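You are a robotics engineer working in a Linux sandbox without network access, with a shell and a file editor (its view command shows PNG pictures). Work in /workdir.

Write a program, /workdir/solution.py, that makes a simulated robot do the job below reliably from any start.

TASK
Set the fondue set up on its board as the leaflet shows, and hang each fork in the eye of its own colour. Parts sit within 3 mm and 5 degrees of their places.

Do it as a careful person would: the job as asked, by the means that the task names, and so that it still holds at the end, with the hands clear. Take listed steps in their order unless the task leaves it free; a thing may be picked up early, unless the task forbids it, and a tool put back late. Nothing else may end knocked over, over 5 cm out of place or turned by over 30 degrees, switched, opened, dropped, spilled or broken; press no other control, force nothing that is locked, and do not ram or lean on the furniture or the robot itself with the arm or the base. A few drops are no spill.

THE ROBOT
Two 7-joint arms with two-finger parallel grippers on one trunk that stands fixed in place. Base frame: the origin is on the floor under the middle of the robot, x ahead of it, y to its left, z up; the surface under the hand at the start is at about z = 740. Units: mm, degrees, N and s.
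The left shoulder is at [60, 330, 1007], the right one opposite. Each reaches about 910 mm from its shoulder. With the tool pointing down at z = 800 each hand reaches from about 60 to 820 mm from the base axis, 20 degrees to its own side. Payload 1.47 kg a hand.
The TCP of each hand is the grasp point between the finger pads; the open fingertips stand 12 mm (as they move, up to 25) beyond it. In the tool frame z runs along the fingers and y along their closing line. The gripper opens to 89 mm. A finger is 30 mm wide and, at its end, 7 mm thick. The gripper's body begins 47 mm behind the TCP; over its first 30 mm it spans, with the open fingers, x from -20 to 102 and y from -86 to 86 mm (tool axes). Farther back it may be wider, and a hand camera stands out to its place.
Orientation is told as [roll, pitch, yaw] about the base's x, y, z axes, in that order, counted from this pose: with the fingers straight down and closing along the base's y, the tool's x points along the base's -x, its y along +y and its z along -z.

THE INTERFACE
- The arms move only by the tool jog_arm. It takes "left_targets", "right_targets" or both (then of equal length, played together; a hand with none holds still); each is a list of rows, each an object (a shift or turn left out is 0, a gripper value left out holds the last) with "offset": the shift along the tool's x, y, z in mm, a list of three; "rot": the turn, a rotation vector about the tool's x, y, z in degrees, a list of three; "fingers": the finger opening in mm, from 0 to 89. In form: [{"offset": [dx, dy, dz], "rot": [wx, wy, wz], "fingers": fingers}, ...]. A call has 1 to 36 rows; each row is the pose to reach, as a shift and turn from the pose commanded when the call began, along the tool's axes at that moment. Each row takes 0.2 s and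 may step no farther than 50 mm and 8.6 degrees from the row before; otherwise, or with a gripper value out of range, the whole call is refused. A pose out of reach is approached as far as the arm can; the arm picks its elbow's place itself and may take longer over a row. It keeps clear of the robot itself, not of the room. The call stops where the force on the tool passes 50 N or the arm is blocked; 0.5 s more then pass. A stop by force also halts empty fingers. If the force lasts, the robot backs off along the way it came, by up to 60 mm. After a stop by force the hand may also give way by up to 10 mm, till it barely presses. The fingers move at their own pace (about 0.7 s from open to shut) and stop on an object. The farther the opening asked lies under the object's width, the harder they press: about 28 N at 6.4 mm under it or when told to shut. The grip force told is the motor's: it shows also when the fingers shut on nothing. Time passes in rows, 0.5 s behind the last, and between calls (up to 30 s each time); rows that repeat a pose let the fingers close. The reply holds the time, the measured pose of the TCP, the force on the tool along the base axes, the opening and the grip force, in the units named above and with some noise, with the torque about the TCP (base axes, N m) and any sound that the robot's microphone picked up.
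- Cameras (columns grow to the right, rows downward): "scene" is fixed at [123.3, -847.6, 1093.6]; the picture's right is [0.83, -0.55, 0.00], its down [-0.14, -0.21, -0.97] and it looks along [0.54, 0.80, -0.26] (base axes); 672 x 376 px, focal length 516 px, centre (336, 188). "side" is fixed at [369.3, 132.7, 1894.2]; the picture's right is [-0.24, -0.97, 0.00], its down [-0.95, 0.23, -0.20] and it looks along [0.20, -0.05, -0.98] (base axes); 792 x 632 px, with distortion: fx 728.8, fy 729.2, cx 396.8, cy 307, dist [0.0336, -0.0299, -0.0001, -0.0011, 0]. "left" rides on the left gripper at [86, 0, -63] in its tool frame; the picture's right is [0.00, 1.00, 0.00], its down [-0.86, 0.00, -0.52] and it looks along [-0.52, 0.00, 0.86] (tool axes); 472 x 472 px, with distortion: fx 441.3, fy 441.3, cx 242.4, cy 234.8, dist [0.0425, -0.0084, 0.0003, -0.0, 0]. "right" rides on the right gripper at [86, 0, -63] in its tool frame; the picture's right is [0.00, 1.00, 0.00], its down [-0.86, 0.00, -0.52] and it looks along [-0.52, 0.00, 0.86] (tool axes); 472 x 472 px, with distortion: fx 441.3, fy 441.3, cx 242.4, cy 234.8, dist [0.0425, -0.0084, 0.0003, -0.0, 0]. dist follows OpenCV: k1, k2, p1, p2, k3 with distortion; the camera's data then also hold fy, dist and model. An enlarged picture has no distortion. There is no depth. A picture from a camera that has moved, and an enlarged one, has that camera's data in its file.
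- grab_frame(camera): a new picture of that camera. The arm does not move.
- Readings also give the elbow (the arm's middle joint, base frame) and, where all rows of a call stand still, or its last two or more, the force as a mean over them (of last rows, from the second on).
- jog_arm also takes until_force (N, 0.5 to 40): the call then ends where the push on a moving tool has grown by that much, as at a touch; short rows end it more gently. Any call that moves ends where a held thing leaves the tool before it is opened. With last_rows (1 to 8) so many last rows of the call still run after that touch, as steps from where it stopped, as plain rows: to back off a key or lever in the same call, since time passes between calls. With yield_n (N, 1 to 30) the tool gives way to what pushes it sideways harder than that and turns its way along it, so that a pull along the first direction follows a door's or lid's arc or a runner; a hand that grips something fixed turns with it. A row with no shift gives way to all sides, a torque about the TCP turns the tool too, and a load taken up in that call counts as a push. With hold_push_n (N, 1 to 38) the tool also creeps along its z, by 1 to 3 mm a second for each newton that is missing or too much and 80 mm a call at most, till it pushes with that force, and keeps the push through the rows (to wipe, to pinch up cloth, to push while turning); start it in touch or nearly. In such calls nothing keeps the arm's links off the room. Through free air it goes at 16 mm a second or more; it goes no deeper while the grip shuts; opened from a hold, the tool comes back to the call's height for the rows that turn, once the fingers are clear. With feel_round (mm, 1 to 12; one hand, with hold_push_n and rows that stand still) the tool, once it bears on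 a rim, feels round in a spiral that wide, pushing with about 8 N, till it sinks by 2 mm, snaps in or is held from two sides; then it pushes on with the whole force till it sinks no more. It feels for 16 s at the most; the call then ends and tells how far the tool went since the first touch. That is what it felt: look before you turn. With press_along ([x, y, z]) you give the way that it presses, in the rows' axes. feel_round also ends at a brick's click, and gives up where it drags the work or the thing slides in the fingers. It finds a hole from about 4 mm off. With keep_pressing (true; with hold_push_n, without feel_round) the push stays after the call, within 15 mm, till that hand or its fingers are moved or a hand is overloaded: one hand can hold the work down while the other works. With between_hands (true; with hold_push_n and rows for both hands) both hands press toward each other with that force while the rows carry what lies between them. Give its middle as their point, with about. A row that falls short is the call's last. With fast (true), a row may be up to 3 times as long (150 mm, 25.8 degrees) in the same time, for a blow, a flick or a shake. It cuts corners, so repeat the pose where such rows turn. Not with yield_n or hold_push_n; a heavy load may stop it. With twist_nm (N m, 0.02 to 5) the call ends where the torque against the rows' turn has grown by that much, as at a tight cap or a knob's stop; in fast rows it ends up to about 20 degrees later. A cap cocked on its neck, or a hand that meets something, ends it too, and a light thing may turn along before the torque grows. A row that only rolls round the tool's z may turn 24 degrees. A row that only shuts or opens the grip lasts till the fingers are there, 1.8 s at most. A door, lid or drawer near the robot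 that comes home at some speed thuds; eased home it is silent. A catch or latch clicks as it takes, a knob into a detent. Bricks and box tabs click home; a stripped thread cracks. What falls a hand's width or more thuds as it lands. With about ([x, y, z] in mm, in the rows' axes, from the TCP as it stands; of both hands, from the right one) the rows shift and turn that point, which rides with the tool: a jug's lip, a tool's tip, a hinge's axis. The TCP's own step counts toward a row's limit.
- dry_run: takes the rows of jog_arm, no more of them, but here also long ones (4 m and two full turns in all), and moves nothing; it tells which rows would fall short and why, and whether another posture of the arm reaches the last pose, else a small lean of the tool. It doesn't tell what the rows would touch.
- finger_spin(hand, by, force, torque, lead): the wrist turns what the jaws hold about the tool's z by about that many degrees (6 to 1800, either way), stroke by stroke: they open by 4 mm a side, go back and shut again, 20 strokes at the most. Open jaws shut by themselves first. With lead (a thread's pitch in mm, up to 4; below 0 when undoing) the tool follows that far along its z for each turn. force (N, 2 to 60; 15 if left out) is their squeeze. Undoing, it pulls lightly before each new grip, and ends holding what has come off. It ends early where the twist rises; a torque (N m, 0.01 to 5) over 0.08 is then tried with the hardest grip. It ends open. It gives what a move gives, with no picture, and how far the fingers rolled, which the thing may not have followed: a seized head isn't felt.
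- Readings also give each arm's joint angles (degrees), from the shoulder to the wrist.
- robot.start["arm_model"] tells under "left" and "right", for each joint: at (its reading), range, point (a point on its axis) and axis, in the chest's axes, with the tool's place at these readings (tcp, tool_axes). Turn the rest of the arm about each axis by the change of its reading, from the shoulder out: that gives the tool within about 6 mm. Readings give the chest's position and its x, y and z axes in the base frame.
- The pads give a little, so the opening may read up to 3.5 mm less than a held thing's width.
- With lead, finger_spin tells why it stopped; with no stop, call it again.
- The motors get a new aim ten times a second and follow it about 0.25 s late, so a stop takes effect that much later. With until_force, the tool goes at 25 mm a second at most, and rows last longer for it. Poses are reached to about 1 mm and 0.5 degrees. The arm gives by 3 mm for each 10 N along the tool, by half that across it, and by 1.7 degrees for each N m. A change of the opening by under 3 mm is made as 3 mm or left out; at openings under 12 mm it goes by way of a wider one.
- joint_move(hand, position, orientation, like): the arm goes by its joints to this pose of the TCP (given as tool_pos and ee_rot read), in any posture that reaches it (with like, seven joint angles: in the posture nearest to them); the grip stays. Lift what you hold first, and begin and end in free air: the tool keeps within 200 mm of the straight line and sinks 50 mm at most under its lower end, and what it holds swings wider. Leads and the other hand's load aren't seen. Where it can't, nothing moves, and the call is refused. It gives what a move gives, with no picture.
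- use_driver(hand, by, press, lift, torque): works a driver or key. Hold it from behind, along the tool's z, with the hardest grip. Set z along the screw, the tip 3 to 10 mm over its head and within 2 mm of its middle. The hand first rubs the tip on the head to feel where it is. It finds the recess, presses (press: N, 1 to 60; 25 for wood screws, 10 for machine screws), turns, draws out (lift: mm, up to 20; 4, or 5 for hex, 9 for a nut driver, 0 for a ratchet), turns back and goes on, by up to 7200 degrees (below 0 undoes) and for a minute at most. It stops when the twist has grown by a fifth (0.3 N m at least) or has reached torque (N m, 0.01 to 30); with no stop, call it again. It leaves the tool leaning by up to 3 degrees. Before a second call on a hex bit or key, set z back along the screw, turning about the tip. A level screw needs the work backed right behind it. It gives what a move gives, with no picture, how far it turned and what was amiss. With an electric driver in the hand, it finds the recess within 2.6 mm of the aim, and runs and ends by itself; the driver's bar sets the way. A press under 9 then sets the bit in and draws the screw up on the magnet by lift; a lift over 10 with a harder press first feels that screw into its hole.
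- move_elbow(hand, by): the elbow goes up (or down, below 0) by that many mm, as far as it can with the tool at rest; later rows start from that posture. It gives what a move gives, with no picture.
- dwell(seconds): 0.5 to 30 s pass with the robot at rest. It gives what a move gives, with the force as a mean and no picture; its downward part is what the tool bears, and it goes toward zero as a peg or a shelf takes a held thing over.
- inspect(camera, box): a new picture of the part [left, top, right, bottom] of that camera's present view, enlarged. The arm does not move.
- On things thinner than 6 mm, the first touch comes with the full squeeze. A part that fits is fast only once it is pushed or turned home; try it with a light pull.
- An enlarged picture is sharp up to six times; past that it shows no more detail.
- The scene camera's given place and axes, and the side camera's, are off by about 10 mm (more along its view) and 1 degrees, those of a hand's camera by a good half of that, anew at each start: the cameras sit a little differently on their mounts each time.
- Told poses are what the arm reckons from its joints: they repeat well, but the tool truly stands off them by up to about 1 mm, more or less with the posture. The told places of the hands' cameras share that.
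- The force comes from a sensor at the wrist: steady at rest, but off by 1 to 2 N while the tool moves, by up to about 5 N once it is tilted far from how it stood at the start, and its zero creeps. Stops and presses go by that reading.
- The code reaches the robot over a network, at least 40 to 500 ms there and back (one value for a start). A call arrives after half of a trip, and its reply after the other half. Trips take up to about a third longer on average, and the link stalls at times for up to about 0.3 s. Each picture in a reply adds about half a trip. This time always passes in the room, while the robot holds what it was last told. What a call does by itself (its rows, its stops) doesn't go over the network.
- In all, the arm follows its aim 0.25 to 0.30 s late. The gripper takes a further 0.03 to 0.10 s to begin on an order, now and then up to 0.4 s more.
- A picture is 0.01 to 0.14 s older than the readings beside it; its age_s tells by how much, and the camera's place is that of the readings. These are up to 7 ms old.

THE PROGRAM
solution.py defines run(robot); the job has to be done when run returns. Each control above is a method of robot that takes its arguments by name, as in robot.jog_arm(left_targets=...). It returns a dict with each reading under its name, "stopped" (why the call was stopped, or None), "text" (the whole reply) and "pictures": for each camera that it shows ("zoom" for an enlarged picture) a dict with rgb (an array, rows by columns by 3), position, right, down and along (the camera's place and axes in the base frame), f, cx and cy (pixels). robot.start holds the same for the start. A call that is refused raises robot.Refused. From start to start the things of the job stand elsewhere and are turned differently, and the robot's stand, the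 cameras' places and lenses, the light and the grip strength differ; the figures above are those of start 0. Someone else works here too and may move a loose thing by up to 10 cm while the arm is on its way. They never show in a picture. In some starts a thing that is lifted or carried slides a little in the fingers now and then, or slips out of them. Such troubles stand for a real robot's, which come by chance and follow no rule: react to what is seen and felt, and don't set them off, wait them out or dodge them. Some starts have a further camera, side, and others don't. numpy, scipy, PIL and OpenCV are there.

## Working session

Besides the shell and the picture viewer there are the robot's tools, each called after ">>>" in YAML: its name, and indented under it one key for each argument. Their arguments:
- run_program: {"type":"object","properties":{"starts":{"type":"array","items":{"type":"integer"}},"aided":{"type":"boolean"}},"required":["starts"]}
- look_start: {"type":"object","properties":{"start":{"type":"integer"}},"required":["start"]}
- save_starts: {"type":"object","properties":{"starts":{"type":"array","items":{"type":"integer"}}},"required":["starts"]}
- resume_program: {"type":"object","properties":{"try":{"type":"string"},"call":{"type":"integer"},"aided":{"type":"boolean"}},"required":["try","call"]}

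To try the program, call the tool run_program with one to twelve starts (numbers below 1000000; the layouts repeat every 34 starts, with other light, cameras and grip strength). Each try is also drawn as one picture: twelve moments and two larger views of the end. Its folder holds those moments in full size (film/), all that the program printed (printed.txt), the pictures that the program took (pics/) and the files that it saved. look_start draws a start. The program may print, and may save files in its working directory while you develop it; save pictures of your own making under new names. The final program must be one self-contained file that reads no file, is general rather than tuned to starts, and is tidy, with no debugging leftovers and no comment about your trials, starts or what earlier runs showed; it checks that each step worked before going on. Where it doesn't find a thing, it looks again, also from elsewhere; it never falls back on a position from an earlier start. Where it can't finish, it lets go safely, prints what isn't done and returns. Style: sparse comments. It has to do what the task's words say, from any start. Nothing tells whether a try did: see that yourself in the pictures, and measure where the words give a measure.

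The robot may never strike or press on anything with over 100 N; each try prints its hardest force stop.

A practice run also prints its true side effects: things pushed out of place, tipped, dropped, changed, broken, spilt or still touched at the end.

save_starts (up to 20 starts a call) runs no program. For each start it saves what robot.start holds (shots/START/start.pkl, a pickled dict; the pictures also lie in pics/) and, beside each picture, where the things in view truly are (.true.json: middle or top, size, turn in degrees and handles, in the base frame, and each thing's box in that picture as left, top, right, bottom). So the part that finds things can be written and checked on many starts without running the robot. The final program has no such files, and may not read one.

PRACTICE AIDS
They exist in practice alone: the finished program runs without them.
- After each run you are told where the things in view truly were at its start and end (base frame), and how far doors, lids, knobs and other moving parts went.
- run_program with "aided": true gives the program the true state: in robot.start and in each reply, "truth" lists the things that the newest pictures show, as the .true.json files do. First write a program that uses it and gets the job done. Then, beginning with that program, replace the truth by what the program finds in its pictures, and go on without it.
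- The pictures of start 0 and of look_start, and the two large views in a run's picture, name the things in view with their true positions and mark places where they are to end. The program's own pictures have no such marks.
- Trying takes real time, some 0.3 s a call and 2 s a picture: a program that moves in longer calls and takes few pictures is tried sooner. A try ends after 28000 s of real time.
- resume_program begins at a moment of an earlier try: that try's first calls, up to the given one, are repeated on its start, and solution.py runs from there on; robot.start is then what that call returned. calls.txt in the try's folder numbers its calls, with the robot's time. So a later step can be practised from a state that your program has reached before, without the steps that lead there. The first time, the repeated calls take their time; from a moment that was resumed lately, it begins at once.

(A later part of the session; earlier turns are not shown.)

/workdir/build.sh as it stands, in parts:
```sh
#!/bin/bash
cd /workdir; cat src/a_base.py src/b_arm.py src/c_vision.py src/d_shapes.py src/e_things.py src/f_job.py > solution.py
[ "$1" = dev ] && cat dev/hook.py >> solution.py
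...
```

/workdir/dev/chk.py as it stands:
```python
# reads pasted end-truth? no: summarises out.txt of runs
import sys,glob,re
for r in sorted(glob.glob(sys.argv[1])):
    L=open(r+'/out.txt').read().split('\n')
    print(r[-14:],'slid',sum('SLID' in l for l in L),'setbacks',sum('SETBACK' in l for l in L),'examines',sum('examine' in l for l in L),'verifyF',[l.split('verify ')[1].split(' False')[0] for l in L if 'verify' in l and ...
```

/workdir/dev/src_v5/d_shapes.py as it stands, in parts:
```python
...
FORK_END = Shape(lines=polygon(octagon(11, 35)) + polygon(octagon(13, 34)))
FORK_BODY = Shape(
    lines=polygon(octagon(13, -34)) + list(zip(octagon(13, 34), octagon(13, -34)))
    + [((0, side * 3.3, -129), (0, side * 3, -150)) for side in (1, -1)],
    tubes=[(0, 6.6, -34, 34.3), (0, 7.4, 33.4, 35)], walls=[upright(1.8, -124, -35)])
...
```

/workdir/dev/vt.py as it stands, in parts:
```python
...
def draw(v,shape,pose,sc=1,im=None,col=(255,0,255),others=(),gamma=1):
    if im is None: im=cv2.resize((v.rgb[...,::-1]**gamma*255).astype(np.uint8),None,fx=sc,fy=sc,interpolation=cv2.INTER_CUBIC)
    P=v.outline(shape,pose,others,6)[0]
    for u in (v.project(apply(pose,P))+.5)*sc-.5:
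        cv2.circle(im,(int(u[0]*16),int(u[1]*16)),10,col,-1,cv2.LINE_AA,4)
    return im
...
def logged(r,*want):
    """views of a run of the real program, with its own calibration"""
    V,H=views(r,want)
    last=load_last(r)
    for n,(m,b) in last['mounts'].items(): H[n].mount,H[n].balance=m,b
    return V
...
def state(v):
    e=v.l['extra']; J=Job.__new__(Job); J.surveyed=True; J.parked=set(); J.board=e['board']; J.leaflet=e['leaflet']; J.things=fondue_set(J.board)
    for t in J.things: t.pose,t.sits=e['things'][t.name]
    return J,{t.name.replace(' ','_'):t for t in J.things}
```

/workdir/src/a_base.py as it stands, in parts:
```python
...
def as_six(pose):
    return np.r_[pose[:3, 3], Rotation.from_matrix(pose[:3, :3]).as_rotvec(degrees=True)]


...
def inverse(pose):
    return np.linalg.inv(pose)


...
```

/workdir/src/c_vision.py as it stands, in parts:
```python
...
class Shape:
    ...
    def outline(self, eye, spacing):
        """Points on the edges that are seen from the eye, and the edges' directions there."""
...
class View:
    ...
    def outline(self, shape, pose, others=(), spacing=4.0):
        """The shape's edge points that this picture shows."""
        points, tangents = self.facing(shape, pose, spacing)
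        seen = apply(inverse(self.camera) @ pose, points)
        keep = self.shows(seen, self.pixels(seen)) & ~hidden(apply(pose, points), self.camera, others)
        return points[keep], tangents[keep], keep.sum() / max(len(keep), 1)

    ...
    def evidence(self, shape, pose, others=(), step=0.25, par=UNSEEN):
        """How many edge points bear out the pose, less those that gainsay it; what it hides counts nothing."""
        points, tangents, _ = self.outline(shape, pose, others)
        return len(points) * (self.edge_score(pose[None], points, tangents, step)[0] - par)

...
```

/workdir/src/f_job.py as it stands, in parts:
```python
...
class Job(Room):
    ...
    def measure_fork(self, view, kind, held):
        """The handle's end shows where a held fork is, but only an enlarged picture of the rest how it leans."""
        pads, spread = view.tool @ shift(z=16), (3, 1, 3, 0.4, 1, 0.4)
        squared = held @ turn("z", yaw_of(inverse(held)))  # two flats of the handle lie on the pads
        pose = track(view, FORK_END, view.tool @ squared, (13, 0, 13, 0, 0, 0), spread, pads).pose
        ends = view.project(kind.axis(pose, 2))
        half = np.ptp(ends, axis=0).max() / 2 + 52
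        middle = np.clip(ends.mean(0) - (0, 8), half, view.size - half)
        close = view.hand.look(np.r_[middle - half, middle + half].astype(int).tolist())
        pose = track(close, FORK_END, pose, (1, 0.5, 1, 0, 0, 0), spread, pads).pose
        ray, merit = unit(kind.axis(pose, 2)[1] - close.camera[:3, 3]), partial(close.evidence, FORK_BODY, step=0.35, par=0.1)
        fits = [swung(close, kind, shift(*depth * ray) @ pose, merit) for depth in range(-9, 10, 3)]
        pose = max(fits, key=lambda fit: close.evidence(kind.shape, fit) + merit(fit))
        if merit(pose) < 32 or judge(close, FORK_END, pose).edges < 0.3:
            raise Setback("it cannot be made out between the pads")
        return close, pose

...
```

View /workdir/runs/028_start80/film.png

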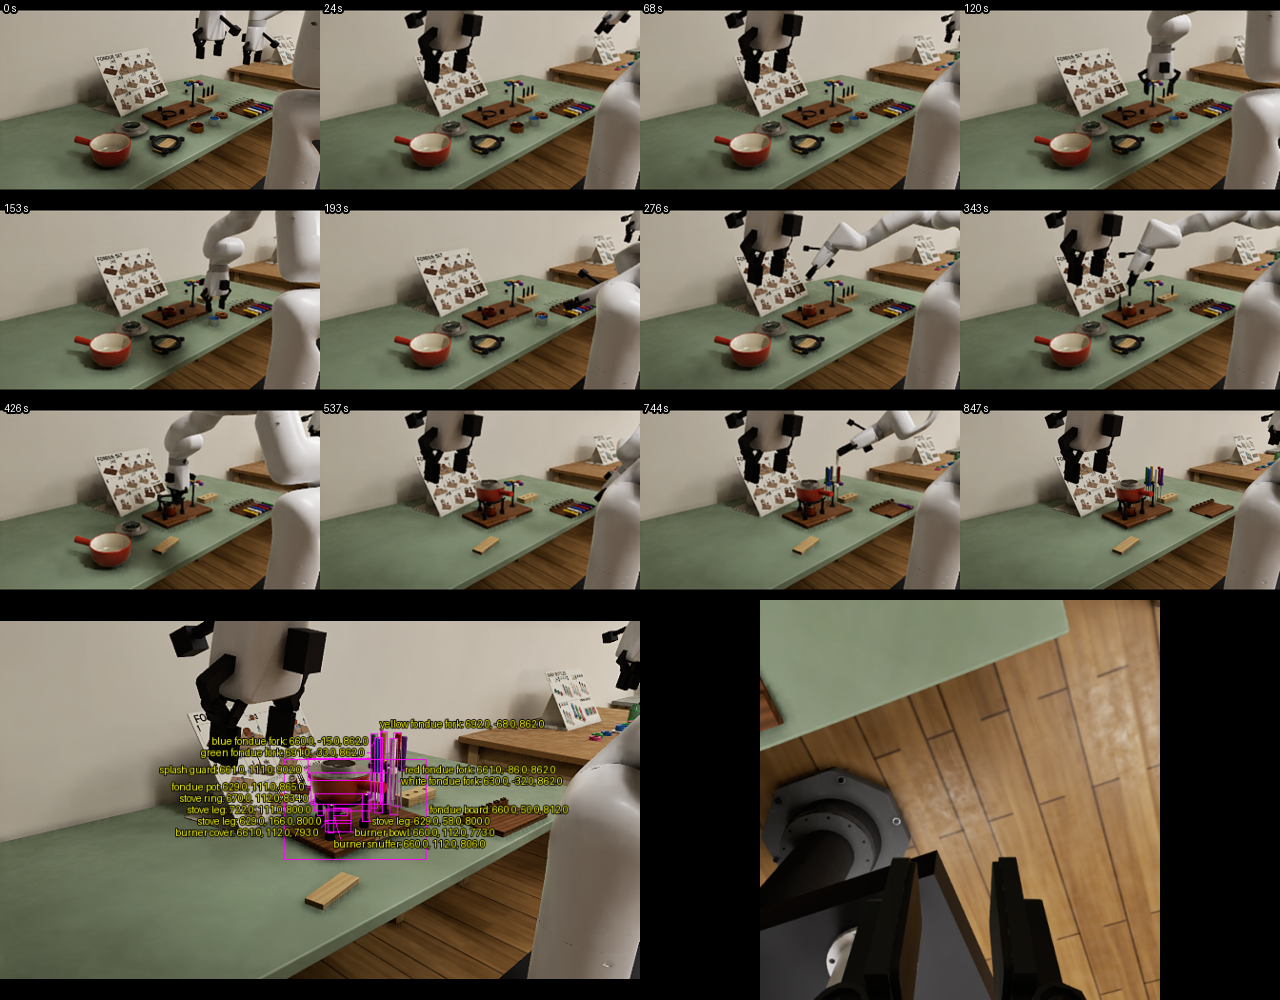

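>>> run_program:
  starts: [94,95,96,97,98,99]
  aided: true

```text
start 94: the program ran to its end; ended at 799 s after 425 calls; force stops 0; side effects: none; picture: runs/029_start94/film.png
truly, at the start (base frame, mm): fondue board middle [660.0, 0.0, 812.0], turned -90.0 degrees; stove leg middle [738.0, -231.0, 785.0], turned -87.0 degrees; stove leg middle [739.0, -271.0, 785.0], turned -87.0 degrees; stove leg middle [741.0, -311.0, 785.0], turned -87.0 degrees; burner bowl middle [484.0, -44.0, 753.0], turned 174.0 degrees; fuel tin middle [467.0, 65.0, 756.0], turned 106.0 degrees; burner cover middle [455.0, -161.0, 747.0], turned -80.0 degrees; burner snuffer middle [862.0, -267.0, 752.0], turned 128.0 degrees; stove ring middle [483.0, 273.0, 756.0], turned -111.0 degrees; fondue pot middle [719.0, 455.0, 775.0], turned -78.0 degrees; splash guard middle [660.0, 253.0, 753.0], turned -97.0 degrees; red fondue fork middle [569.0, -368.0, 761.0], turned -73.0 degrees; yellow fondue fork middle [540.0, -270.0, 761.0], turned -73.0 degrees; green fondue fork middle [589.0, -433.0, 761.0], turned -73.0 degrees; blue fondue fork middle [559.0, -335.0, 761.0], turned -73.0 degrees; white fondue fork middle [549.0, -302.0, 761.0], turned -73.0 degrees
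truly, at the end (base frame, mm): fondue board middle [660.0, 0.0, 812.0], turned -90.0 degrees; stove leg middle [628.0, 115.0, 800.0], turned -57.0 degrees; stove leg middle [629.0, 8.0, 800.0], turned -91.0 degrees; stove leg middle [722.0, 62.0, 800.0], turned -58.0 degrees; burner bowl middle [660.0, 62.0, 773.0], turned 132.0 degrees; fuel tin middle [661.0, 62.0, 780.0], turned 115.0 degrees; burner cover middle [660.0, 63.0, 793.0], turned -82.0 degrees; burner snuffer middle [660.0, 62.0, 806.0], turned 126.0 degrees; stove ring middle [670.0, 62.0, 834.0], turned -90.0 degrees; fondue pot middle [629.0, 61.0, 864.0], turned -89.0 degrees; splash guard middle [660.0, 62.0, 901.0], turned -113.0 degrees; red fondue fork middle [660.0, -137.0, 862.0], turned 94.0 degrees; yellow fondue fork middle [692.0, -118.0, 862.0], turned 94.0 degrees; green fondue fork middle [692.0, -82.0, 862.0], turned 97.0 degrees; blue fondue fork middle [660.0, -64.0, 862.0], turned 99.0 degrees; white fondue fork middle [630.0, -82.0, 862.0], turned 99.0 degrees
The fondue set is up.
rss 485 time 799

start 95: the program ran to its end; ended at 972 s after 446 calls; force stops 0; side effects: none; picture: runs/029_start95/film.png
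truly, at the start (base frame, mm): fondue board middle [631.0, -9.0, 812.0], turned -93.0 degrees; stove leg middle [760.0, -239.0, 785.0], turned -88.0 degrees; stove leg middle [762.0, -279.0, 785.0], turned -88.0 degrees; stove leg middle [764.0, -319.0, 785.0], turned -88.0 degrees; burner bowl middle [420.0, -3.0, 753.0], turned 117.0 degrees; fuel tin middle [466.0, 97.0, 756.0], turned -69.0 degrees; burner cover middle [452.0, -164.0, 747.0], turned 8.0 degrees; burner snuffer middle [767.0, -519.0, 752.0], turned -77.0 degrees; stove ring middle [508.0, 257.0, 756.0], turned -87.0 degrees; fondue pot middle [689.0, 466.0, 775.0], turned 149.0 degrees; splash guard middle [724.0, 258.0, 753.0], turned -93.0 degrees; red fondue fork middle [593.0, -333.0, 761.0], turned -88.0 degrees; yellow fondue fork middle [590.0, -231.0, 761.0], turned -88.0 degrees; green fondue fork middle [595.0, -401.0, 761.0], turned -88.0 degrees; blue fondue fork middle [592.0, -299.0, 761.0], turned -88.0 degrees; white fondue fork middle [591.0, -265.0, 761.0], turned -88.0 degrees
truly, at the end (base frame, mm): fondue board middle [631.0, -9.0, 812.0], turned -93.0 degrees; stove leg middle [696.0, 49.0, 800.0], turned -35.0 degrees; stove leg middle [606.0, 108.0, 800.0], turned -54.0 degrees; stove leg middle [600.0, 1.0, 800.0], turned -87.0 degrees; burner bowl middle [634.0, 52.0, 773.0], turned 135.0 degrees; burner cover middle [635.0, 52.0, 793.0], turned -26.0 degrees; burner snuffer middle [634.0, 53.0, 806.0], turned -29.0 degrees; stove ring middle [644.0, 52.0, 834.0], turned -93.0 degrees; fondue pot middle [603.0, 54.0, 864.0], turned -93.0 degrees; splash guard middle [635.0, 52.0, 901.0], turned -113.0 degrees; red fondue fork middle [623.0, -146.0, 862.0],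 turned 93.0 degrees; yellow fondue fork middle [655.0, -130.0, 862.0], turned 109.0 degrees; green fondue fork middle [657.0, -93.0, 862.0], turned 111.0 degrees; blue fondue fork middle [627.0, -73.0, 862.0], turned 115.0 degrees; white fondue fork middle [595.0, -89.0, 862.0], turned 114.0 degrees; purple fondue fork middle [593.0, -125.0, 862.0], turned 111.0 degrees
[237]   SETBACK witness pot in witness: the other hand has no view of it 
The fondue set is up.
rss 490 time 972

start 96: the program ran to its end; ended at 1009 s after 588 calls; force stops 0; side effects: none; picture: runs/029_start96/film.png
truly, at the start (base frame, mm): fondue board middle [622.0, -107.0, 812.0], turned -91.0 degrees; stove leg middle [673.0, -339.0, 785.0], turned -78.0 degrees; stove leg middle [681.0, -378.0, 785.0], turned -78.0 degrees; stove leg middle [689.0, -418.0, 785.0], turned -78.0 degrees; burner bowl middle [458.0, -80.0, 753.0], turned -121.0 degrees; fuel tin middle [357.0, -283.0, 756.0], turned -1.0 degrees; burner cover middle [412.0, -203.0, 747.0], turned -64.0 degrees; burner snuffer middle [807.0, -596.0, 752.0], turned -17.0 degrees; stove ring middle [447.0, 172.0, 756.0], turned -96.0 degrees; fondue pot middle [547.0, 403.0, 775.0], turned 92.0 degrees; splash guard middle [624.0, 188.0, 753.0], turned -95.0 degrees; red fondue fork middle [466.0, -459.0, 761.0], turned -100.0 degrees; yellow fondue fork middle [483.0, -359.0, 761.0], turned -100.0 degrees; green fondue fork middle [455.0, -526.0, 761.0], turned -100.0 degrees; blue fondue fork middle [472.0, -426.0, 761.0], turned -100.0 degrees; white fondue fork middle [478.0, -392.0, 761.0], turned -100.0 degrees
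truly, at the end (base frame, mm): fondue board middle [622.0, -107.0, 812.0], turned -91.0 degrees; stove leg middle [591.0, -97.0, 800.0], turned -84.0 degrees; stove leg middle [595.0, 10.0, 800.0], turned -41.0 degrees; stove leg middle [686.0, -47.0, 800.0], turned -47.0 degrees; burner bowl middle [624.0, -45.0, 773.0], turned -169.0 degrees; fuel tin middle [624.0, -46.0, 780.0], turned 29.0 degrees; burner cover middle [624.0, -45.0, 793.0], turned -101.0 degrees; burner snuffer middle [625.0, -44.0, 806.0], turned -36.0 degrees; stove ring middle [634.0, -45.0, 834.0], turned -92.0 degrees; fondue pot middle [591.0, -45.0, 864.0], turned -91.0 degrees; splash guard middle [624.0, -45.0, 901.0], turned -114.0 degrees; red fondue fork middle [618.0, -243.0, 862.0], turned 114.0 degrees; yellow fondue fork middle [650.0, -226.0, 862.0], turned 85.0 degrees; green fondue fork middle [650.0, -189.0, 862.0], turned 88.0 degrees; blue fondue fork middle [619.0, -171.0, 862.0], turned 121.0 degrees; white fondue fork middle [589.0, -187.0, 862.0], turned 136.0 degrees
[399]    [stopped] left the tool moved [217. 192. 229.] gap 0.0
[399]   SETBACK hover red_fork in lower: it slipped out 
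[427]   SETBACK sight white_fork in sight: it cannot be made out between the pads 0.73/1.00 0.62/1.00
[438]   set down white fork [ 421.  -381.2  761. ] lean 90
[451]   found white fork loose rel [ 197.9 -160.9 -159. ] lean 90.0 yaw 81.1 err[ 0.6  0.4 -0. ] 
[466]    [stopped] left the tool moved [ 94. -16. 258.] gap 0.0
[466]   SETBACK look white_fork in transfer: slip 
[480]   found white fork loose rel [ 243.7  -23.1 -173.5] lean 90.0 yaw 146.8 err[-0.1  2.1  0.5] 
[530]   SETBACK hover purple_fork in sight: it cannot be made out between the pads 0.74/1.00 0.46/1.00
[545]   set down purple fork [ 403.7 -482.4  761. ] lean 90
[557]   found purple fork loose rel [ 263.1 -175.6 -159. ] lean 90.0 yaw 81.9  
The fondue set is up.
rss 492 time 1009

start 97: the program ran to its end; ended at 852 s after 434 calls; force stops 0; side effects: none; picture: runs/029_start97/film.png
truly, at the start (base frame, mm): fondue board middle [610.0, 100.0, 812.0], turned -90.0 degrees; stove leg middle [660.0, -161.0, 785.0], turned -80.0 degrees; stove leg middle [667.0, -201.0, 785.0], turned -80.0 degrees; stove leg middle [674.0, -240.0, 785.0], turned -80.0 degrees; burner bowl middle [476.0, 89.0, 753.0], turned 89.0 degrees; fuel tin middle [395.0, 78.0, 756.0], turned -154.0 degrees; burner cover middle [415.0, -23.0, 747.0], turned 97.0 degrees; burner snuffer middle [635.0, -372.0, 752.0], turned 175.0 degrees; stove ring middle [427.0, 260.0, 756.0], turned -92.0 degrees; fondue pot middle [582.0, 526.0, 775.0], turned -70.0 degrees; splash guard middle [630.0, 340.0, 753.0], turned -90.0 degrees; red fondue fork middle [478.0, -238.0, 761.0], turned -89.0 degrees; yellow fondue fork middle [477.0, -136.0, 761.0], turned -89.0 degrees; green fondue fork middle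 [478.0, -306.0, 761.0], turned -89.0 degrees; blue fondue fork middle [477.0, -204.0, 761.0], turned -89.0 degrees; white fondue fork middle [477.0, -170.0, 761.0], turned -89.0 degrees
truly, at the end (base frame, mm): fondue board middle [610.0, 100.0, 812.0], turned -90.0 degrees; stove leg middle [672.0, 162.0, 800.0], turned -56.0 degrees; stove leg middle [579.0, 109.0, 800.0], turned -112.0 degrees; stove leg middle [579.0, 216.0, 800.0], turned -42.0 degrees; burner bowl middle [609.0, 162.0, 773.0], turned 73.0 degrees; fuel tin middle [610.0, 161.0, 780.0], turned -135.0 degrees; burner cover middle [610.0, 162.0, 793.0], turned 124.0 degrees; burner snuffer middle [610.0, 162.0, 806.0], turned -140.0 degrees; stove ring middle [620.0, 162.0, 834.0], turned -90.0 degrees; fondue pot middle [580.0, 161.0, 864.0], turned -90.0 degrees; splash guard middle [610.0, 162.0, 901.0], turned -108.0 degrees; red fondue fork middle [611.0, -36.0, 862.0], turned 71.0 degrees; yellow fondue fork middle [642.0, -18.0, 862.0], turned 90.0 degrees; green fondue fork middle [642.0, 19.0, 862.0], turned 47.0 degrees; blue fondue fork middle [612.0, 36.0, 862.0], turned 46.0 degrees; white fondue fork middle [580.0, 17.0, 862.0], turned 74.0 degrees
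The fondue set is up.
rss 494 time 852

start 98: the program ran to its end; ended at 1065 s after 554 calls; force stops 0; side effects: none; picture: runs/029_start98/film.png
truly, at the start (base frame, mm): fondue board middle [507.0, -5.0, 812.0], turned -90.0 degrees; stove leg middle [634.0, -241.0, 785.0], turned -87.0 degrees; stove leg middle [636.0, -281.0, 785.0], turned -87.0 degrees; stove leg middle [638.0, -321.0, 785.0], turned -87.0 degrees; burner bowl middle [504.0, 423.0, 753.0], turned -93.0 degrees; fuel tin middle [348.0, 42.0, 756.0], turned -31.0 degrees; burner cover middle [345.0, -125.0, 747.0], turned -22.0 degrees; burner snuffer middle [653.0, -395.0, 752.0], turned 76.0 degrees; stove ring middle [405.0, 265.0, 756.0], turned -91.0 degrees; fondue pot middle [760.0, 361.0, 775.0], turned 81.0 degrees; splash guard middle [560.0, 275.0, 753.0], turned -90.0 degrees; red fondue fork middle [471.0, -311.0, 761.0], turned -98.0 degrees; yellow fondue fork middle [485.0, -210.0, 761.0], turned -98.0 degrees; green fondue fork middle [462.0, -379.0, 761.0], turned -98.0 degrees; blue fondue fork middle [476.0, -278.0, 761.0], turned -98.0 degrees; white fondue fork middle [480.0, -244.0, 761.0], turned -98.0 degrees
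truly, at the end (base frame, mm): fondue board middle [507.0, -5.0, 812.0], turned -90.0 degrees; stove leg middle [476.0, 4.0, 800.0], turned -88.0 degrees; stove leg middle [569.0, 58.0, 800.0], turned -56.0 degrees; stove leg middle [476.0, 111.0, 800.0], turned -41.0 degrees; burner bowl middle [507.0, 58.0, 773.0], turned -136.0 degrees; fuel tin middle [508.0, 58.0, 780.0], turned -37.0 degrees; burner cover middle [508.0, 58.0, 793.0], turned -17.0 degrees; burner snuffer middle [507.0, 58.0, 806.0], turned 123.0 degrees; stove ring middle [517.0, 58.0, 834.0], turned -90.0 degrees; fondue pot middle [477.0, 57.0, 864.0], turned -90.0 degrees; splash guard middle [508.0, 57.0, 901.0], turned -115.0 degrees; red fondue fork middle [508.0, -141.0, 862.0], turned 113.0 degrees; yellow fondue fork middle [539.0, -123.0, 862.0], turned 129.0 degrees; green fondue fork middle [539.0, -86.0, 862.0], turned 117.0 degrees; blue fondue fork middle [507.0, -68.0, 862.0], turned 135.0 degrees; white fondue fork middle [476.0, -87.0, 862.0], turned 121.0 degrees
[90]    [stopped] left the tool moved [10.  2. 48.] gap 4.5
[93]   SETBACK look fuel_tin in transfer: slip 
[137]   found fuel tin loose rel [  17.4 -161.9  -24. ] lean 0.0 yaw 89.9 err[ 0.   0.4 -0. ] 
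[416]    [stopped] left the tool moved [ -1.  -1. 121.] gap 0.0
[416]   SETBACK look red_fork in transfer: slip 
[432]   found red fork loose rel [ 158.2 -106.8 -159. ] lean 90.0 yaw 80.9 err[-0.5 -0.4 -0. ] 
[468]    [stopped] left the tool moved [-0. -0. 60.] gap 0.0
[468]   SETBACK look white_fork in transfer: slip 
[482]   found white fork loose rel [ 148.6  -53.3 -159. ] lean 90.0 yaw 82.1 err[-0.1 -0.8 -0. ] 
[492]    [stopped] left the tool moved [-0.  0. 61.] gap 0.0
[492]   SETBACK look white_fork in transfer: slip 
[506]   found white fork loose rel [ 149.1  -54.8 -159. ] lean 90.0 yaw 82.8 err[-0.5 -0.2 -0. ] 
The fondue set is up.
rss 494 time 1065

start 99: the program ran to its end; ended at 932 s after 502 calls; force stops 0; side effects: none; picture: runs/029_start99/film.png
truly, at the start (base frame, mm): fondue board middle [667.0, 39.0, 812.0], turned -87.0 degrees; stove leg middle [708.0, -215.0, 785.0], turned -95.0 degrees; stove leg middle [705.0, -254.0, 785.0], turned -95.0 degrees; stove leg middle [701.0, -294.0, 785.0], turned -95.0 degrees; burner bowl middle [454.0, 48.0, 753.0], turned -6.0 degrees; fuel tin middle [477.0, 143.0, 756.0], turned -20.0 degrees; burner cover middle [494.0, -69.0, 747.0], turned -105.0 degrees; burner snuffer middle [734.0, -373.0, 752.0], turned -60.0 degrees; stove ring middle [508.0, 292.0, 756.0], turned -78.0 degrees; fondue pot middle [707.0, 518.0, 775.0], turned 142.0 degrees; splash guard middle [699.0, 294.0, 753.0], turned -90.0 degrees; red fondue fork middle [517.0, -275.0, 761.0], turned -79.0 degrees; yellow fondue fork middle [499.0, -175.0, 761.0], turned -79.0 degrees; green fondue fork middle [530.0, -342.0, 761.0], turned -79.0 degrees; blue fondue fork middle [511.0, -242.0,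 761.0], turned -79.0 degrees; white fondue fork middle [505.0, -209.0, 761.0], turned -79.0 degrees
truly, at the end (base frame, mm): fondue board middle [667.0, 39.0, 812.0], turned -87.0 degrees; stove leg middle [630.0, 154.0, 800.0], turned -125.0 degrees; stove leg middle [636.0, 47.0, 800.0], turned -99.0 degrees; stove leg middle [726.0, 105.0, 800.0], turned -66.0 degrees; burner bowl middle [664.0, 101.0, 773.0], turned 9.0 degrees; fuel tin middle [664.0, 101.0, 780.0], turned -17.0 degrees; burner cover middle [664.0, 101.0, 793.0], turned -143.0 degrees; burner snuffer middle [664.0, 101.0, 806.0], turned -51.0 degrees; stove ring middle [674.0, 103.0, 834.0], turned -87.0 degrees; fondue pot middle [633.0, 100.0, 865.0], turned -87.0 degrees; splash guard middle [663.0, 101.0, 902.0], turned -108.0 degrees; red fondue fork middle [673.0, -96.0, 862.0], turned 126.0 degrees; yellow fondue fork middle [704.0, -76.0, 862.0], turned 127.0 degrees; green fondue fork middle [702.0, -41.0, 862.0], turned 99.0 degrees; blue fondue fork middle [669.0, -22.0, 862.0], turned 131.0 degrees; white fondue fork middle [640.0, -44.0, 862.0], turned 116.0 degrees
[231]   set down pot [580. 510. 740.] lean 0
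[242]   found pot loose rel [  64.9 -413.2  -90. ] lean 0.0 yaw -123.5 err[ 0.9 -0.9 -0. ] 
[442]   SETBACK sight purple_fork in sight: it cannot be made out between the pads 0.90/1.00 0.48/1.00
[455]   set down purple fork [ 466.9 -319.   761. ] lean 90
[468]   found purple fork loose rel [ 227.9 -185.6 -159. ] lean 90.0 yaw 98.3  
The fondue set is up.
rss 491 time 932
```

```bash
cd /workdir; python dev/chk.py 'runs/029*'; sed -n 86,96p runs/029_start98/calls.txt | cut -c1-220; sed -n 12,30p runs/029_start98/out.txt | cut -c1-170;  grep -B4 -A1 'cannot be made' runs/029_start9[69]/out.txt | cut -c1-200
```

```text
ns/029_start94 slid 0 setbacks 0 examines 2 verifyF ['leg 1']
ns/029_start95 slid 1 setbacks 1 examines 1 verifyF []
ns/029_start96 slid 2 setbacks 4 examines 6 verifyF ['snuffer']
ns/029_start97 slid 0 setbacks 0 examines 2 verifyF ['leg 1']
ns/029_start98 slid 1 setbacks 4 examines 7 verifyF []
ns/029_start99 slid 0 setbacks 1 examines 3 verifyF []
86 172.9 s grab_frame
87 174.5 s jog_arm
88 177.9 s jog_arm
89 179.8 s jog_arm
90 181.1 s jog_arm
91 183.2 s jog_arm
92 185.0 s joint_move
93 186.4 s jog_arm
94 187.6 s jog_arm
95 190.2 s jog_arm
96 192.1 s joint_move
[80 165s]   verify burner bowl True 0.76/1.00 0.80/0.91 0.81/0.91 [-0.2 -0.4  0. ] err[-0.6  0.2 -0. ]
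[80 165s] fuel tin left tilt 0 margin 30
[84 171s]   confirm 0.86/0.95 err[ 0.1 -0.2  0. ]
[86 173s]   confirm 0.86/0.93 err[ 0.  -0.1  0. ]
[89 180s]   picked gap 45.6 force 28.2
[90 181s]    [stopped] left the tool moved [10.  2. 48.] gap 4.5
[93 186s]   SETBACK look fuel_tin in transfer: slip 
[118 217s]   examine fuel tin 1 [404. 293. 770.] None 
[126 234s]   examine fuel tin 2 [583. 326. 783.] None 
[137 257s]   examine fuel tin 5 [345.  39. 750.] e0.92 p1.00 lean 0 err[ 0.   0.4 -0. ] 
[137 257s]   found fuel tin loose rel [  17.4 -161.9  -24. ] lean 0.0 yaw 89.9 err[ 0.   0.4 -0. ] 
[137 257s] fuel tin right tilt 0 margin 30
[144 274s]   confirm 0.86/0.97 err[ 0.8 -0.   0. ]
[146 276s]   confirm 0.85/0.92 err[ 0.6 -0.3  0. ]
[149 283s]   picked gap 46.7 force 27.3
[151 288s]   sight 0.93/0.97 0.93/0.97 0.68/1.00 held moved [-0.2 -0.2  0.8 -0.4  0.2 -0. ]  board [ 0.5 -0.4] 0.3 err[ 1.5 -0.3 -0. ]
[153 290s]   sight 0.93/0.93 0.93/0.93 0.63/1.00 held moved [-0.   0.   0.1 -0.1  0.1 -0. ]  board [ 0.5 -0.5] 0.3 err[ 1.4 -0.5 -0. ]
[155 298s]   lower 1.0 [-0.6, -0.1, -0.1]
[158 301s]   verify fuel tin True 0.79/1.00 0.97/0.99 0.97/0.99 [-0.2  0.7  0. ] err[-0.4 -0.7 -0. ]
runs/029_start96/out.txt-[409 712s] white fork right tilt 34 margin 13
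runs/029_start96/out.txt-[413 721s]   confirm 0.75/1.00 err[-0.6  0.9  0. ]
runs/029_start96/out.txt-[415 723s]   confirm 0.70/0.90 err[-0.4  0.8  0. ]
runs/029_start96/out.txt-[418 729s]   picked gap 12.8 force 27.9
runs/029_start96/out.txt:[427 739s]   SETBACK sight white_fork in sight: it cannot be made out between the pads 0.73/1.00 0.62/1.00
runs/029_start96/out.txt-[438 759s]   set down white fork [ 421.  -381.2  761. ] lean 90
--
runs/029_start96/out.txt-[511 887s]   confirm 0.72/1.00 
runs/029_start96/out.txt-[513 889s]   confirm 0.67/1.00 
runs/029_start96/out.txt-[516 895s]   picked gap 12.8 force 27.7
runs/029_start96/out.txt-[527 905s]   sight 0.78/1.00 0.54/1.00 0.62/1.00 held moved [-0.5  0.2 -1.4 -0.4 -0.  -0.1]  board [0.4 1.5] 0.1 err[-1.   1.6  0. ]
runs/029_start96/out.txt:[530 909s]   SETBACK hover purple_fork in sight: it cannot be made out between the pads 0.74/1.00 0.46/1.00
runs/029_start96/out.txt-[545 933s]   set down purple fork [ 403.7 -482.4  761. ] lean 90
--
runs/029_start99/out.txt-[421 804s] purple fork right tilt 38 margin 22
runs/029_start99/out.txt-[426 812s]   confirm 0.72/1.00 
runs/029_start99/out.txt-[428 814s]   confirm 0.70/1.00 
runs/029_start99/out.txt-[431 820s]   picked gap 12.7 force 27.7
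runs/029_start99/out.txt:[442 831s]   SETBACK sight purple_fork in sight: it cannot be made out between the pads 0.90/1.00 0.48/1.00
runs/029_start99/out.txt-[455 852s]   set down purple fork [ 466.9 -319.   761. ] lean 90
```

```bash
cd /workdir/dev; cat y2.py; cat > a1.py <<'EOF'
from vt import *
class HH: pass
ims=[]
for r,call in ((96,427),(96,530),(99,442),(96,527)):
    V=logged('../runs/029_start%d'%r,'sight','hover')
    i=[k for k,v in enumerate(V) if v.l['call']==call][0]; close,view=V[i],V[i-1]
    J,T=state(view); t=T[view.tag.split()[1]]; held=view.l['extra']['held']
    view.hand.look=lambda box:close
    _j=judge; rec=[]
    def judge(v,s,p,o=()):
        x=_j(v,s,p,o); rec.append((p,x)); return x
    _s=swung; F=[]
    def swung(*a):
        p=_s(*a); F.append(p); return p
    try: J.measure_fork(view,t.kind,held); ok='ok'
    except Setback: ok='no'
    judge,swung=_j,_s
    merit=partial(close.evidence,FORK_BODY,step=.35,par=.1)
    pose=max(F,key=lambda f:close.evidence(t.kind.shape,f)+merit(f))
    print(r,call,ok,'merit %.1f'%merit(pose),'end %.2f'%judge(close,FORK_END,pose).edges,as_six(inverse(held)@inverse(view.tool)@pose),len(close.outline(FORK_BODY,pose)[0]))
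    a=cv2.resize((close.rgb[...,::-1]**.8*255).astype(np.uint8),(480,480)); b=cv2.resize(draw(close,t.kind.shape,pose,2,gamma=.8),(480,480),interpolation=cv2.INTER_AREA)
    ims.append(np.vstack([a,b]))
cv2.imwrite('m.png',np.hstack(ims))
EOF
OMP_NUM_THREADS=1 python a1.py
```

```text
# montage of calls with model overlay: run calls...
from vt import *
r=rundir(sys.argv[1]); calls=eval(sys.argv[2]); cols=int(sys.argv[3]) if len(sys.argv)>3 else 4; sz=int(sys.argv[4]) if len(sys.argv)>4 else 472
V=[v for v in logged(r) if v.l['call'] in calls]; ims=[]
for v in V:
    im=cv2.resize((v.rgb[...,::-1]**.75*255).astype(np.uint8),(sz,sz),interpolation=cv2.INTER_CUBIC)
    if 'held' in v.l['extra']:
        J,T=state(v); t=T[v.tag.split()[1]]; pose=v.tool@v.l['extra']['held']; im=draw(v,t.kind.shape,pose,sz/v.size[0],gamma=.75)
    ims.append(label(im,'%d %s'%(v.l['call'],v.tag)))
while len(ims)%cols: ims.append(0*ims[0])
cv2.imwrite('m.png',np.vstack([np.hstack(ims[i:i+cols]) for i in range(0,len(ims),cols)]))Traceback (most recent call last):
  File "/workdir/dev/a1.py", line 19, in <module>
    pose=max(F,key=lambda f:close.evidence(t.kind.shape,f)+merit(f))
ValueError: max() iterable argument is empty
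```

View /workdir/dev/m.png

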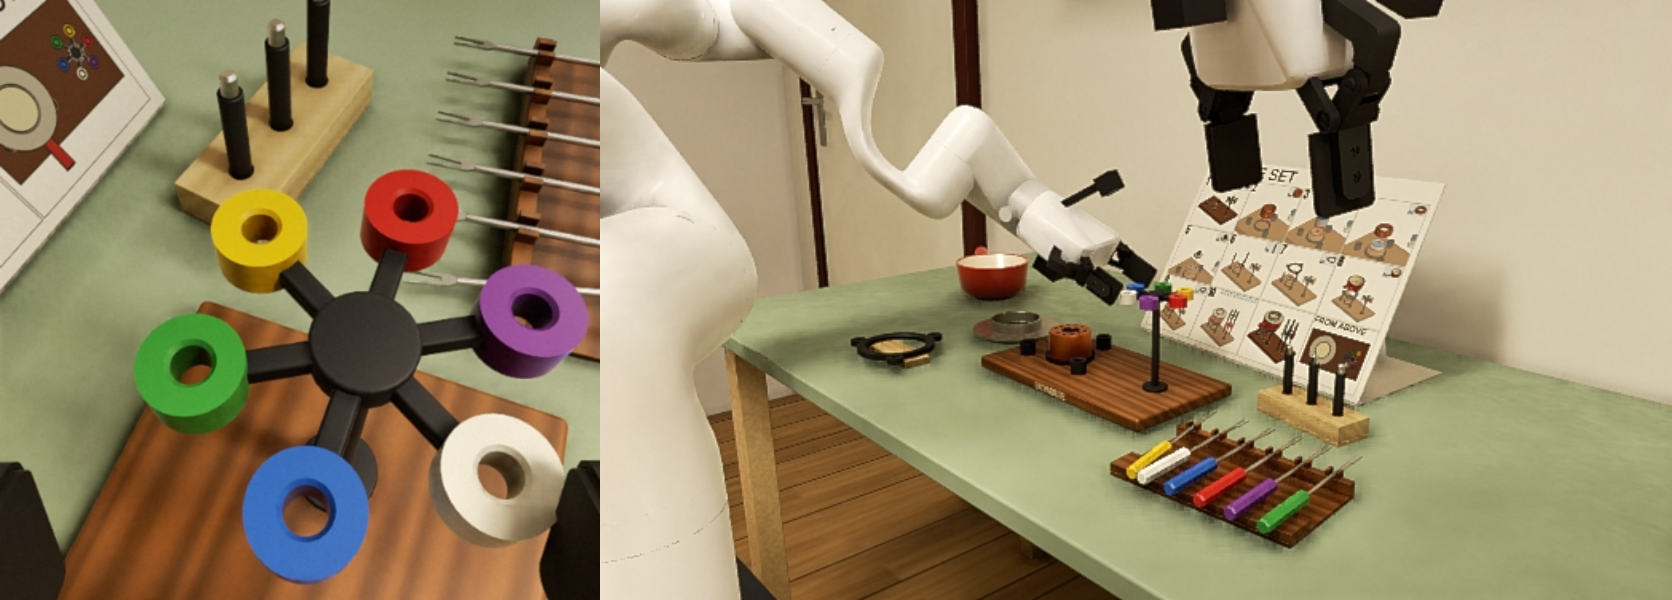

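```bash
cd /workdir/dev; cat > a1.py <<'EOF'
from vt import *
import vt
ims=[]
for r,call in ((96,427),(96,530),(99,442),(96,527)):
    V=logged('../runs/029_start%d'%r,'sight','hover')
    i=[k for k,v in enumerate(V) if v.l['call']==call][0]; close,view=V[i],V[i-1]
    J,T=state(view); t=T[view.tag.split()[1]]; held=view.l['extra']['held']
    view.hand.look=lambda box:close
    _s=vt.swung; F=[]
    def sw(*a):
        p=_s(*a); F.append(p); return p
    vt.swung=sw
    try: J.measure_fork(view,t.kind,held); ok='ok'
    except Setback: ok='no'
    vt.swung=_s
    merit=partial(close.evidence,FORK_BODY,step=.35,par=.1)
    pose=max(F,key=lambda f:close.evidence(t.kind.shape,f)+merit(f))
    print(r,call,ok,'merit %.1f'%merit(pose),'end %.2f'%judge(close,FORK_END,pose).edges,as_six(inverse(held)@inverse(view.tool)@pose),len(close.outline(FORK_BODY,pose)[0]))
    a=cv2.resize((close.rgb[...,::-1]**.8*255).astype(np.uint8),(480,480)); b=cv2.resize(draw(close,t.kind.shape,pose,2,gamma=.8),(480,480),interpolation=cv2.INTER_AREA)
    ims.append(np.vstack([a,b]))
cv2.imwrite('m.png',np.hstack(ims))
EOF
OMP_NUM_THREADS=1 python a1.py
```

```text
96 427 no merit 31.7 end 0.55 [-1.23 -0.   -6.68 -0.32 -0.83  0.04] 128
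96 530 no merit 28.1 end 0.44 [ 0.02  0.07 -0.77 -0.01 -0.08  0.04] 53
99 442 no merit 13.0 end 0.49 [ 0.09  0.1  -7.53  0.01 -0.27  0.01] 21
96 527 ok merit 35.5 end 0.44 [-0.55  0.23 -1.42 -0.4  -0.05 -0.11] 53
```

View /workdir/dev/m.png

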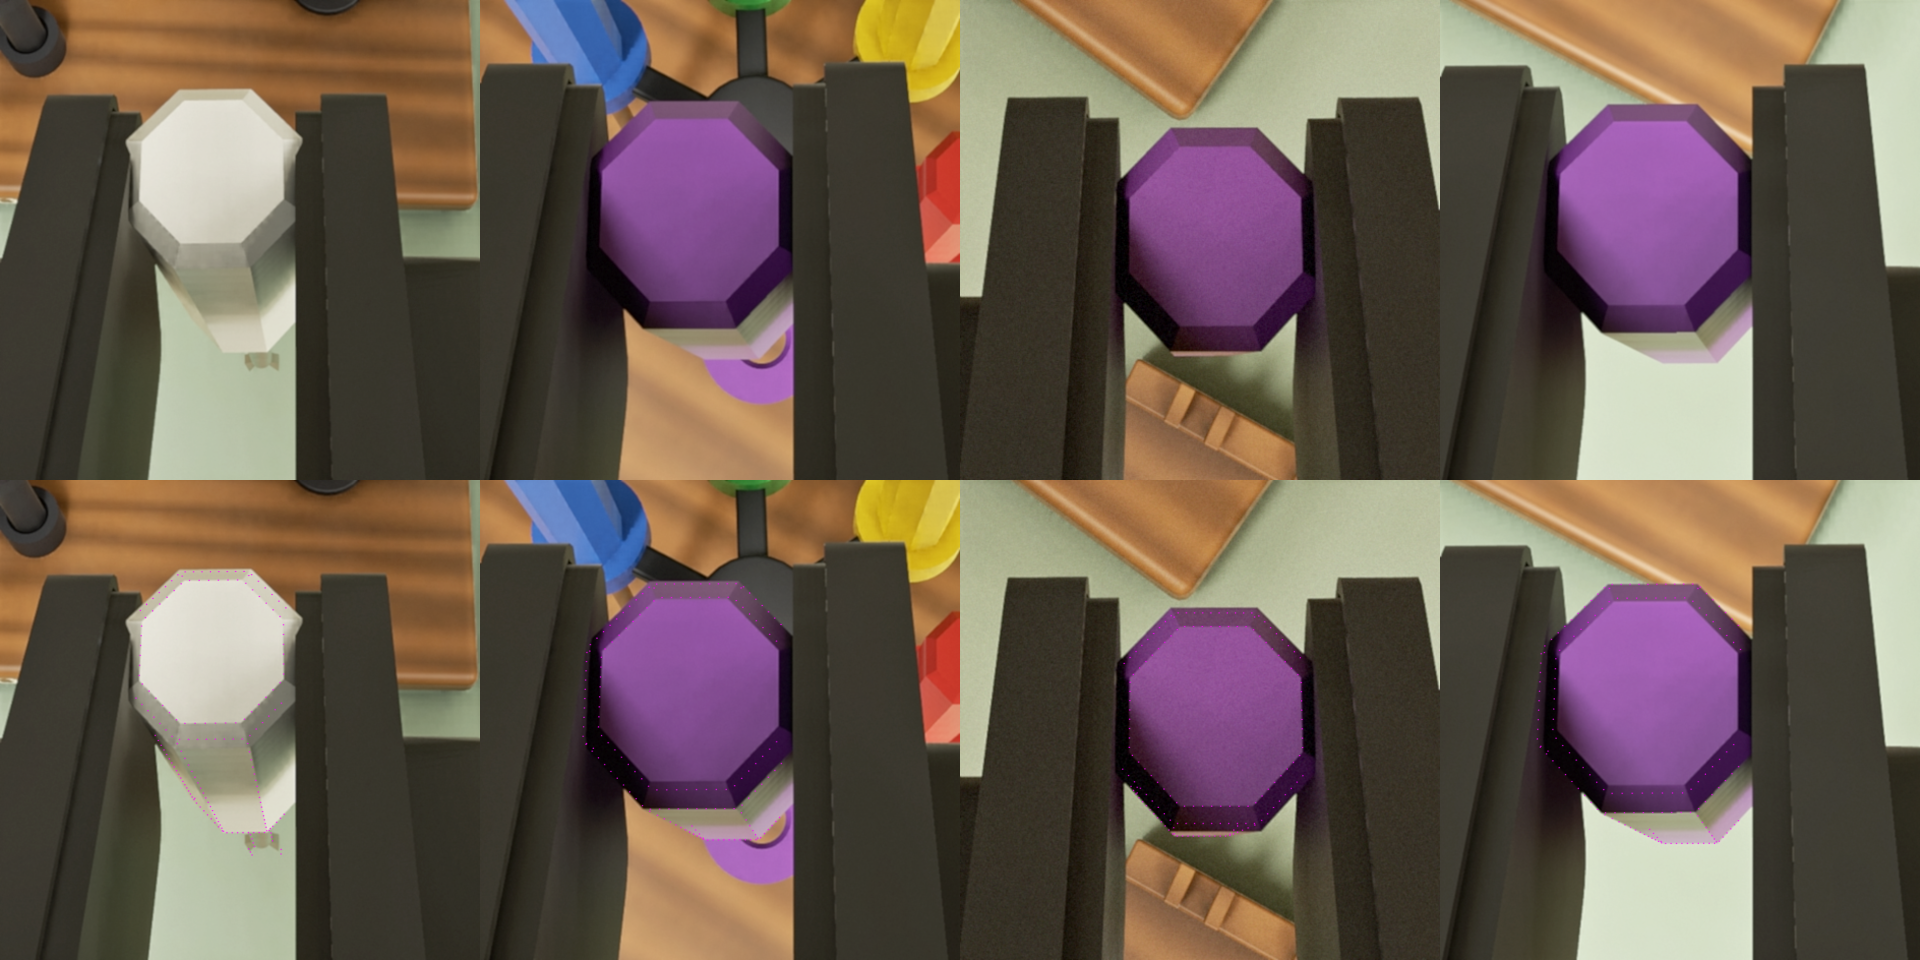

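```bash
cd /workdir && python - <<'EOF'
p='src/f_job.py'; s=open(p).read()
s=s.replace('''        if merit(pose) < 32 or judge(close, FORK_END, pose).edges < 0.3:
''','''        needed = np.clip(0.3 * len(close.outline(FORK_BODY, pose)[0]), 10, 28)
        if merit(pose) < needed or judge(close, FORK_END, pose).edges < 0.3:
''')
s=s.replace('''        except Setback:
            if hand.holds:
                self.take_back''','''        except Setback:
            hand.call("dwell", seconds=1)
            if hand.holds:
                self.take_back''')
open(p,'w').write(s)
EOF
./build.sh; python -m pyflakes solution.py 2>&1 | head; awk 'length>120{print FILENAME": "FNR": "length}' src/*.py; cat dev/w19.py | head -40
```

```text
python3.13: No module named pyflakes
src/b_arm.py: 259: 124
src/b_arm.py: 296: 124
src/d_shapes.py: 113: 126
src/e_things.py: 74: 122
src/f_job.py: 91: 123
src/f_job.py: 152: 121
src/f_job.py: 281: 125
src/f_job.py: 386: 123
src/f_job.py: 487: 122
src/f_job.py: 546: 126
src/f_job.py: 668: 123
from w1 import *
TH={t.name.replace(' ','_'):t for t in fondue_set(np.eye(4))}
def mk(d,key):
    l=d[key]; h=FH(l['hand']); r=l['read']; h.gap=r[h.name+'_finger_gap']; h.pose=frame(r[h.name+'_tool_pos']); h.mount=d['mount']; h.balance=d['balance']
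    return View(l['pic'],h)
def A(view,close,kind,held):
    pads, spread = view.tool @ shift(z=16), (3, 1, 3, 0.4, 1, 0.4)
    pose = track(view, FORK_END, view.tool @ held, (13, 0, 13, 0, 0, 0), spread, pads).pose
    pose = track(close, FORK_END, pose, (8, 0.5, 7, 0, 0, 0), spread, pads).pose
    pose = max(leanings(close, kind, pose), key=lambda pose: close.evidence(FORK_BODY, pose, (), 0.35, 0.1))
    return refine([close], kind.shape, pose, spread, frame(kind.axis(pose, 2)[1], view.tool[:3, :3]))
def B(view,close,kind,held):
    pads, spread = view.tool @ shift(z=16), (3, 1, 3, 0.4, 1, 0.4)
    pose = track(view, FORK_END, view.tool @ held, (13, 0, 13, 0, 0, 0), spread, pads).pose
    pose = track(close, FORK_END, pose, (1, 0.5, 1, 0, 0, 0), spread, pads).pose
    pose = max(leanings(close, kind, pose), key=lambda pose: close.evidence(FORK_BODY, pose, (), 0.35, 0.1))
    ray=unit(kind.axis(pose,2)[1]-close.camera[:3,3]); out=[]
    for d in range(-9,10,3):
        p=shift(*d*ray)@pose; end=frame(kind.axis(p, 2)[1], view.tool[:3, :3])
        p=max(swings(end,p,np.outer(np.arange(-3,3.1,.5),(0,0,0,0,1,0))),key=lambda pose: close.evidence(FORK_BODY, pose, (), 0.35, 0.1))
        out.append(refine([close], kind.shape, p, spread, end))
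    return max(out,key=lambda p:close.evidence(kind.shape,p))
def firm_or(F):
    def f(view,close,kind,held):
        slid=F(view,close,kind,held); shape=kind.shape; pads=view.tool@shift(z=16)
        firm=track(close, shape, view.tool @ held, (2, 1.5, 2, 0, 0, 0), np.array([1, 1, 1, 0.4, 1.2, 0.4]), pads, lever=50).pose
        doubt = 0.07 * len(close.outline(shape, firm)[0])
        return slid if close.evidence(shape, slid) > close.evidence(shape, firm) + doubt else firm
    return f
def REAL(view,close,kind,held):
    view.hand.look=lambda b:close
    return Job.measure_fork(Job.__new__(Job),view,kind,held)[1]
if __name__=='__main__':
  F=eval(sys.argv[1]); E=[]; t0=time.time()
  for d in pickle.load(open(sys.argv[2],'rb')):
    v,z=mk(d,'v'),mk(d,'z'); k=TH[d['tag'].split()[1]].kind; held=d['v']['extra']['held']
    try: P=F(v,z,k,held)
    except Setback as e: print(d['r'],d['v']['call'],d['tag'],e); continue
    mv=as_six(inverse(held)@inverse(v.tool)@P); x=d['true']
    ev=z.evidence(FORK_BODY,P,(),.35,.1); n=len(z.outline(FORK_BODY,P)[0]); ce=judge(z,FORK_END,P).edges
```

```bash
cd /workdir && awk 'length>120{print FILENAME": "FNR": "$0}' src/*.py; python - <<'EOF'
import ast,re
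src=open('/workdir/solution.py').read(); t=ast.parse(src)
names=[]
for n in ast.walk(t):
    if isinstance(n,(ast.FunctionDef,ast.ClassDef)): names.append(n.name)
    if isinstance(n,ast.alias): names.append(n.asname or n.name)
for n in t.body:
    if isinstance(n,ast.Assign): names+= [x.id for x in n.targets if isinstance(x,ast.Name)]
print([n for n in set(names) if len(re.findall(r'\b'+n+r'\b',src))<2])
# unused locals
for f in ast.walk(t):
    if isinstance(f,ast.FunctionDef):
        st={n.id for n in ast.walk(f) if isinstance(n,ast.Name) and isinstance(n.ctx,ast.Store)}|{a.arg for a in f.args.args}
        ld={n.id for n in ast.walk(f) if isinstance(n,ast.Name) and isinstance(n.ctx,ast.Load)}
        if st-ld-{'_','self'}: print(f.name,st-ld-{'_','self'})
EOF
```

```text
src/b_arm.py: 259:             margins[live] = np.minimum(margins[live], np.where(reached, self.chain.margin(q[live], opening, obstacles), -1))
src/b_arm.py: 296:         """Goes by the joints, round the obstacles, to a posture or to free air over it; the load stays beyond the brink."""
src/d_shapes.py: 113: RACK_PARTS = [([(0, 0, 10), (0, 0, -90)], 22, 6), ([(0, 8, 1), (0, -8, 1)], 16, 14.5), ([(0, 16, -93), (0, -16, -93)], 6, 23)]
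src/e_things.py: 74:                  shift(z=height) @ pointing(bearing, tilt) @ shift(aside, 0, depth - fingertip(width)), width, width + 16)
src/f_job.py: 91:         return [(0.12 * abs(swing - bearing) + 0.35 * abs(lean - tilt) + 30 * (1 - near) + 4 * (hand in self.parked), hand,
src/f_job.py: 152:         self.leaflet = best_painted(views, LEAFLET, behind, [((160, 330, 24), (10, 15, 4)), ((12, 20, 4), (2, 4, 1))])[0]
src/f_job.py: 281:         fits = [(1 if self.borne(thing, fit) else 0.85, fit, own) for fit, own in self.at_rest(views, thing, roughs, others)]
src/f_job.py: 386:     clear = np.minimum(room_gaps(points, 22, grown(obstacles, radius)), room_gaps(points + (0, 0, 150), 95, obstacles)) > 0
src/f_job.py: 487:             families, stages = kind.lying_grips, [(90, 360, roll) for roll in (0, 45, -45, 90, -90)[:1 + 4 * (lean < 70)]]
src/f_job.py: 546:         ray, merit = unit(kind.axis(pose, 2)[1] - close.camera[:3, 3]), partial(close.evidence, FORK_BODY, step=0.35, par=0.1)
src/f_job.py: 668:             hand.move(shift(z=max(0, TABLE + thing.place[2, 3] + thing.kind.engage + 30 - pose[2, 3])) @ hand.aim, pace=25)
['run']
```

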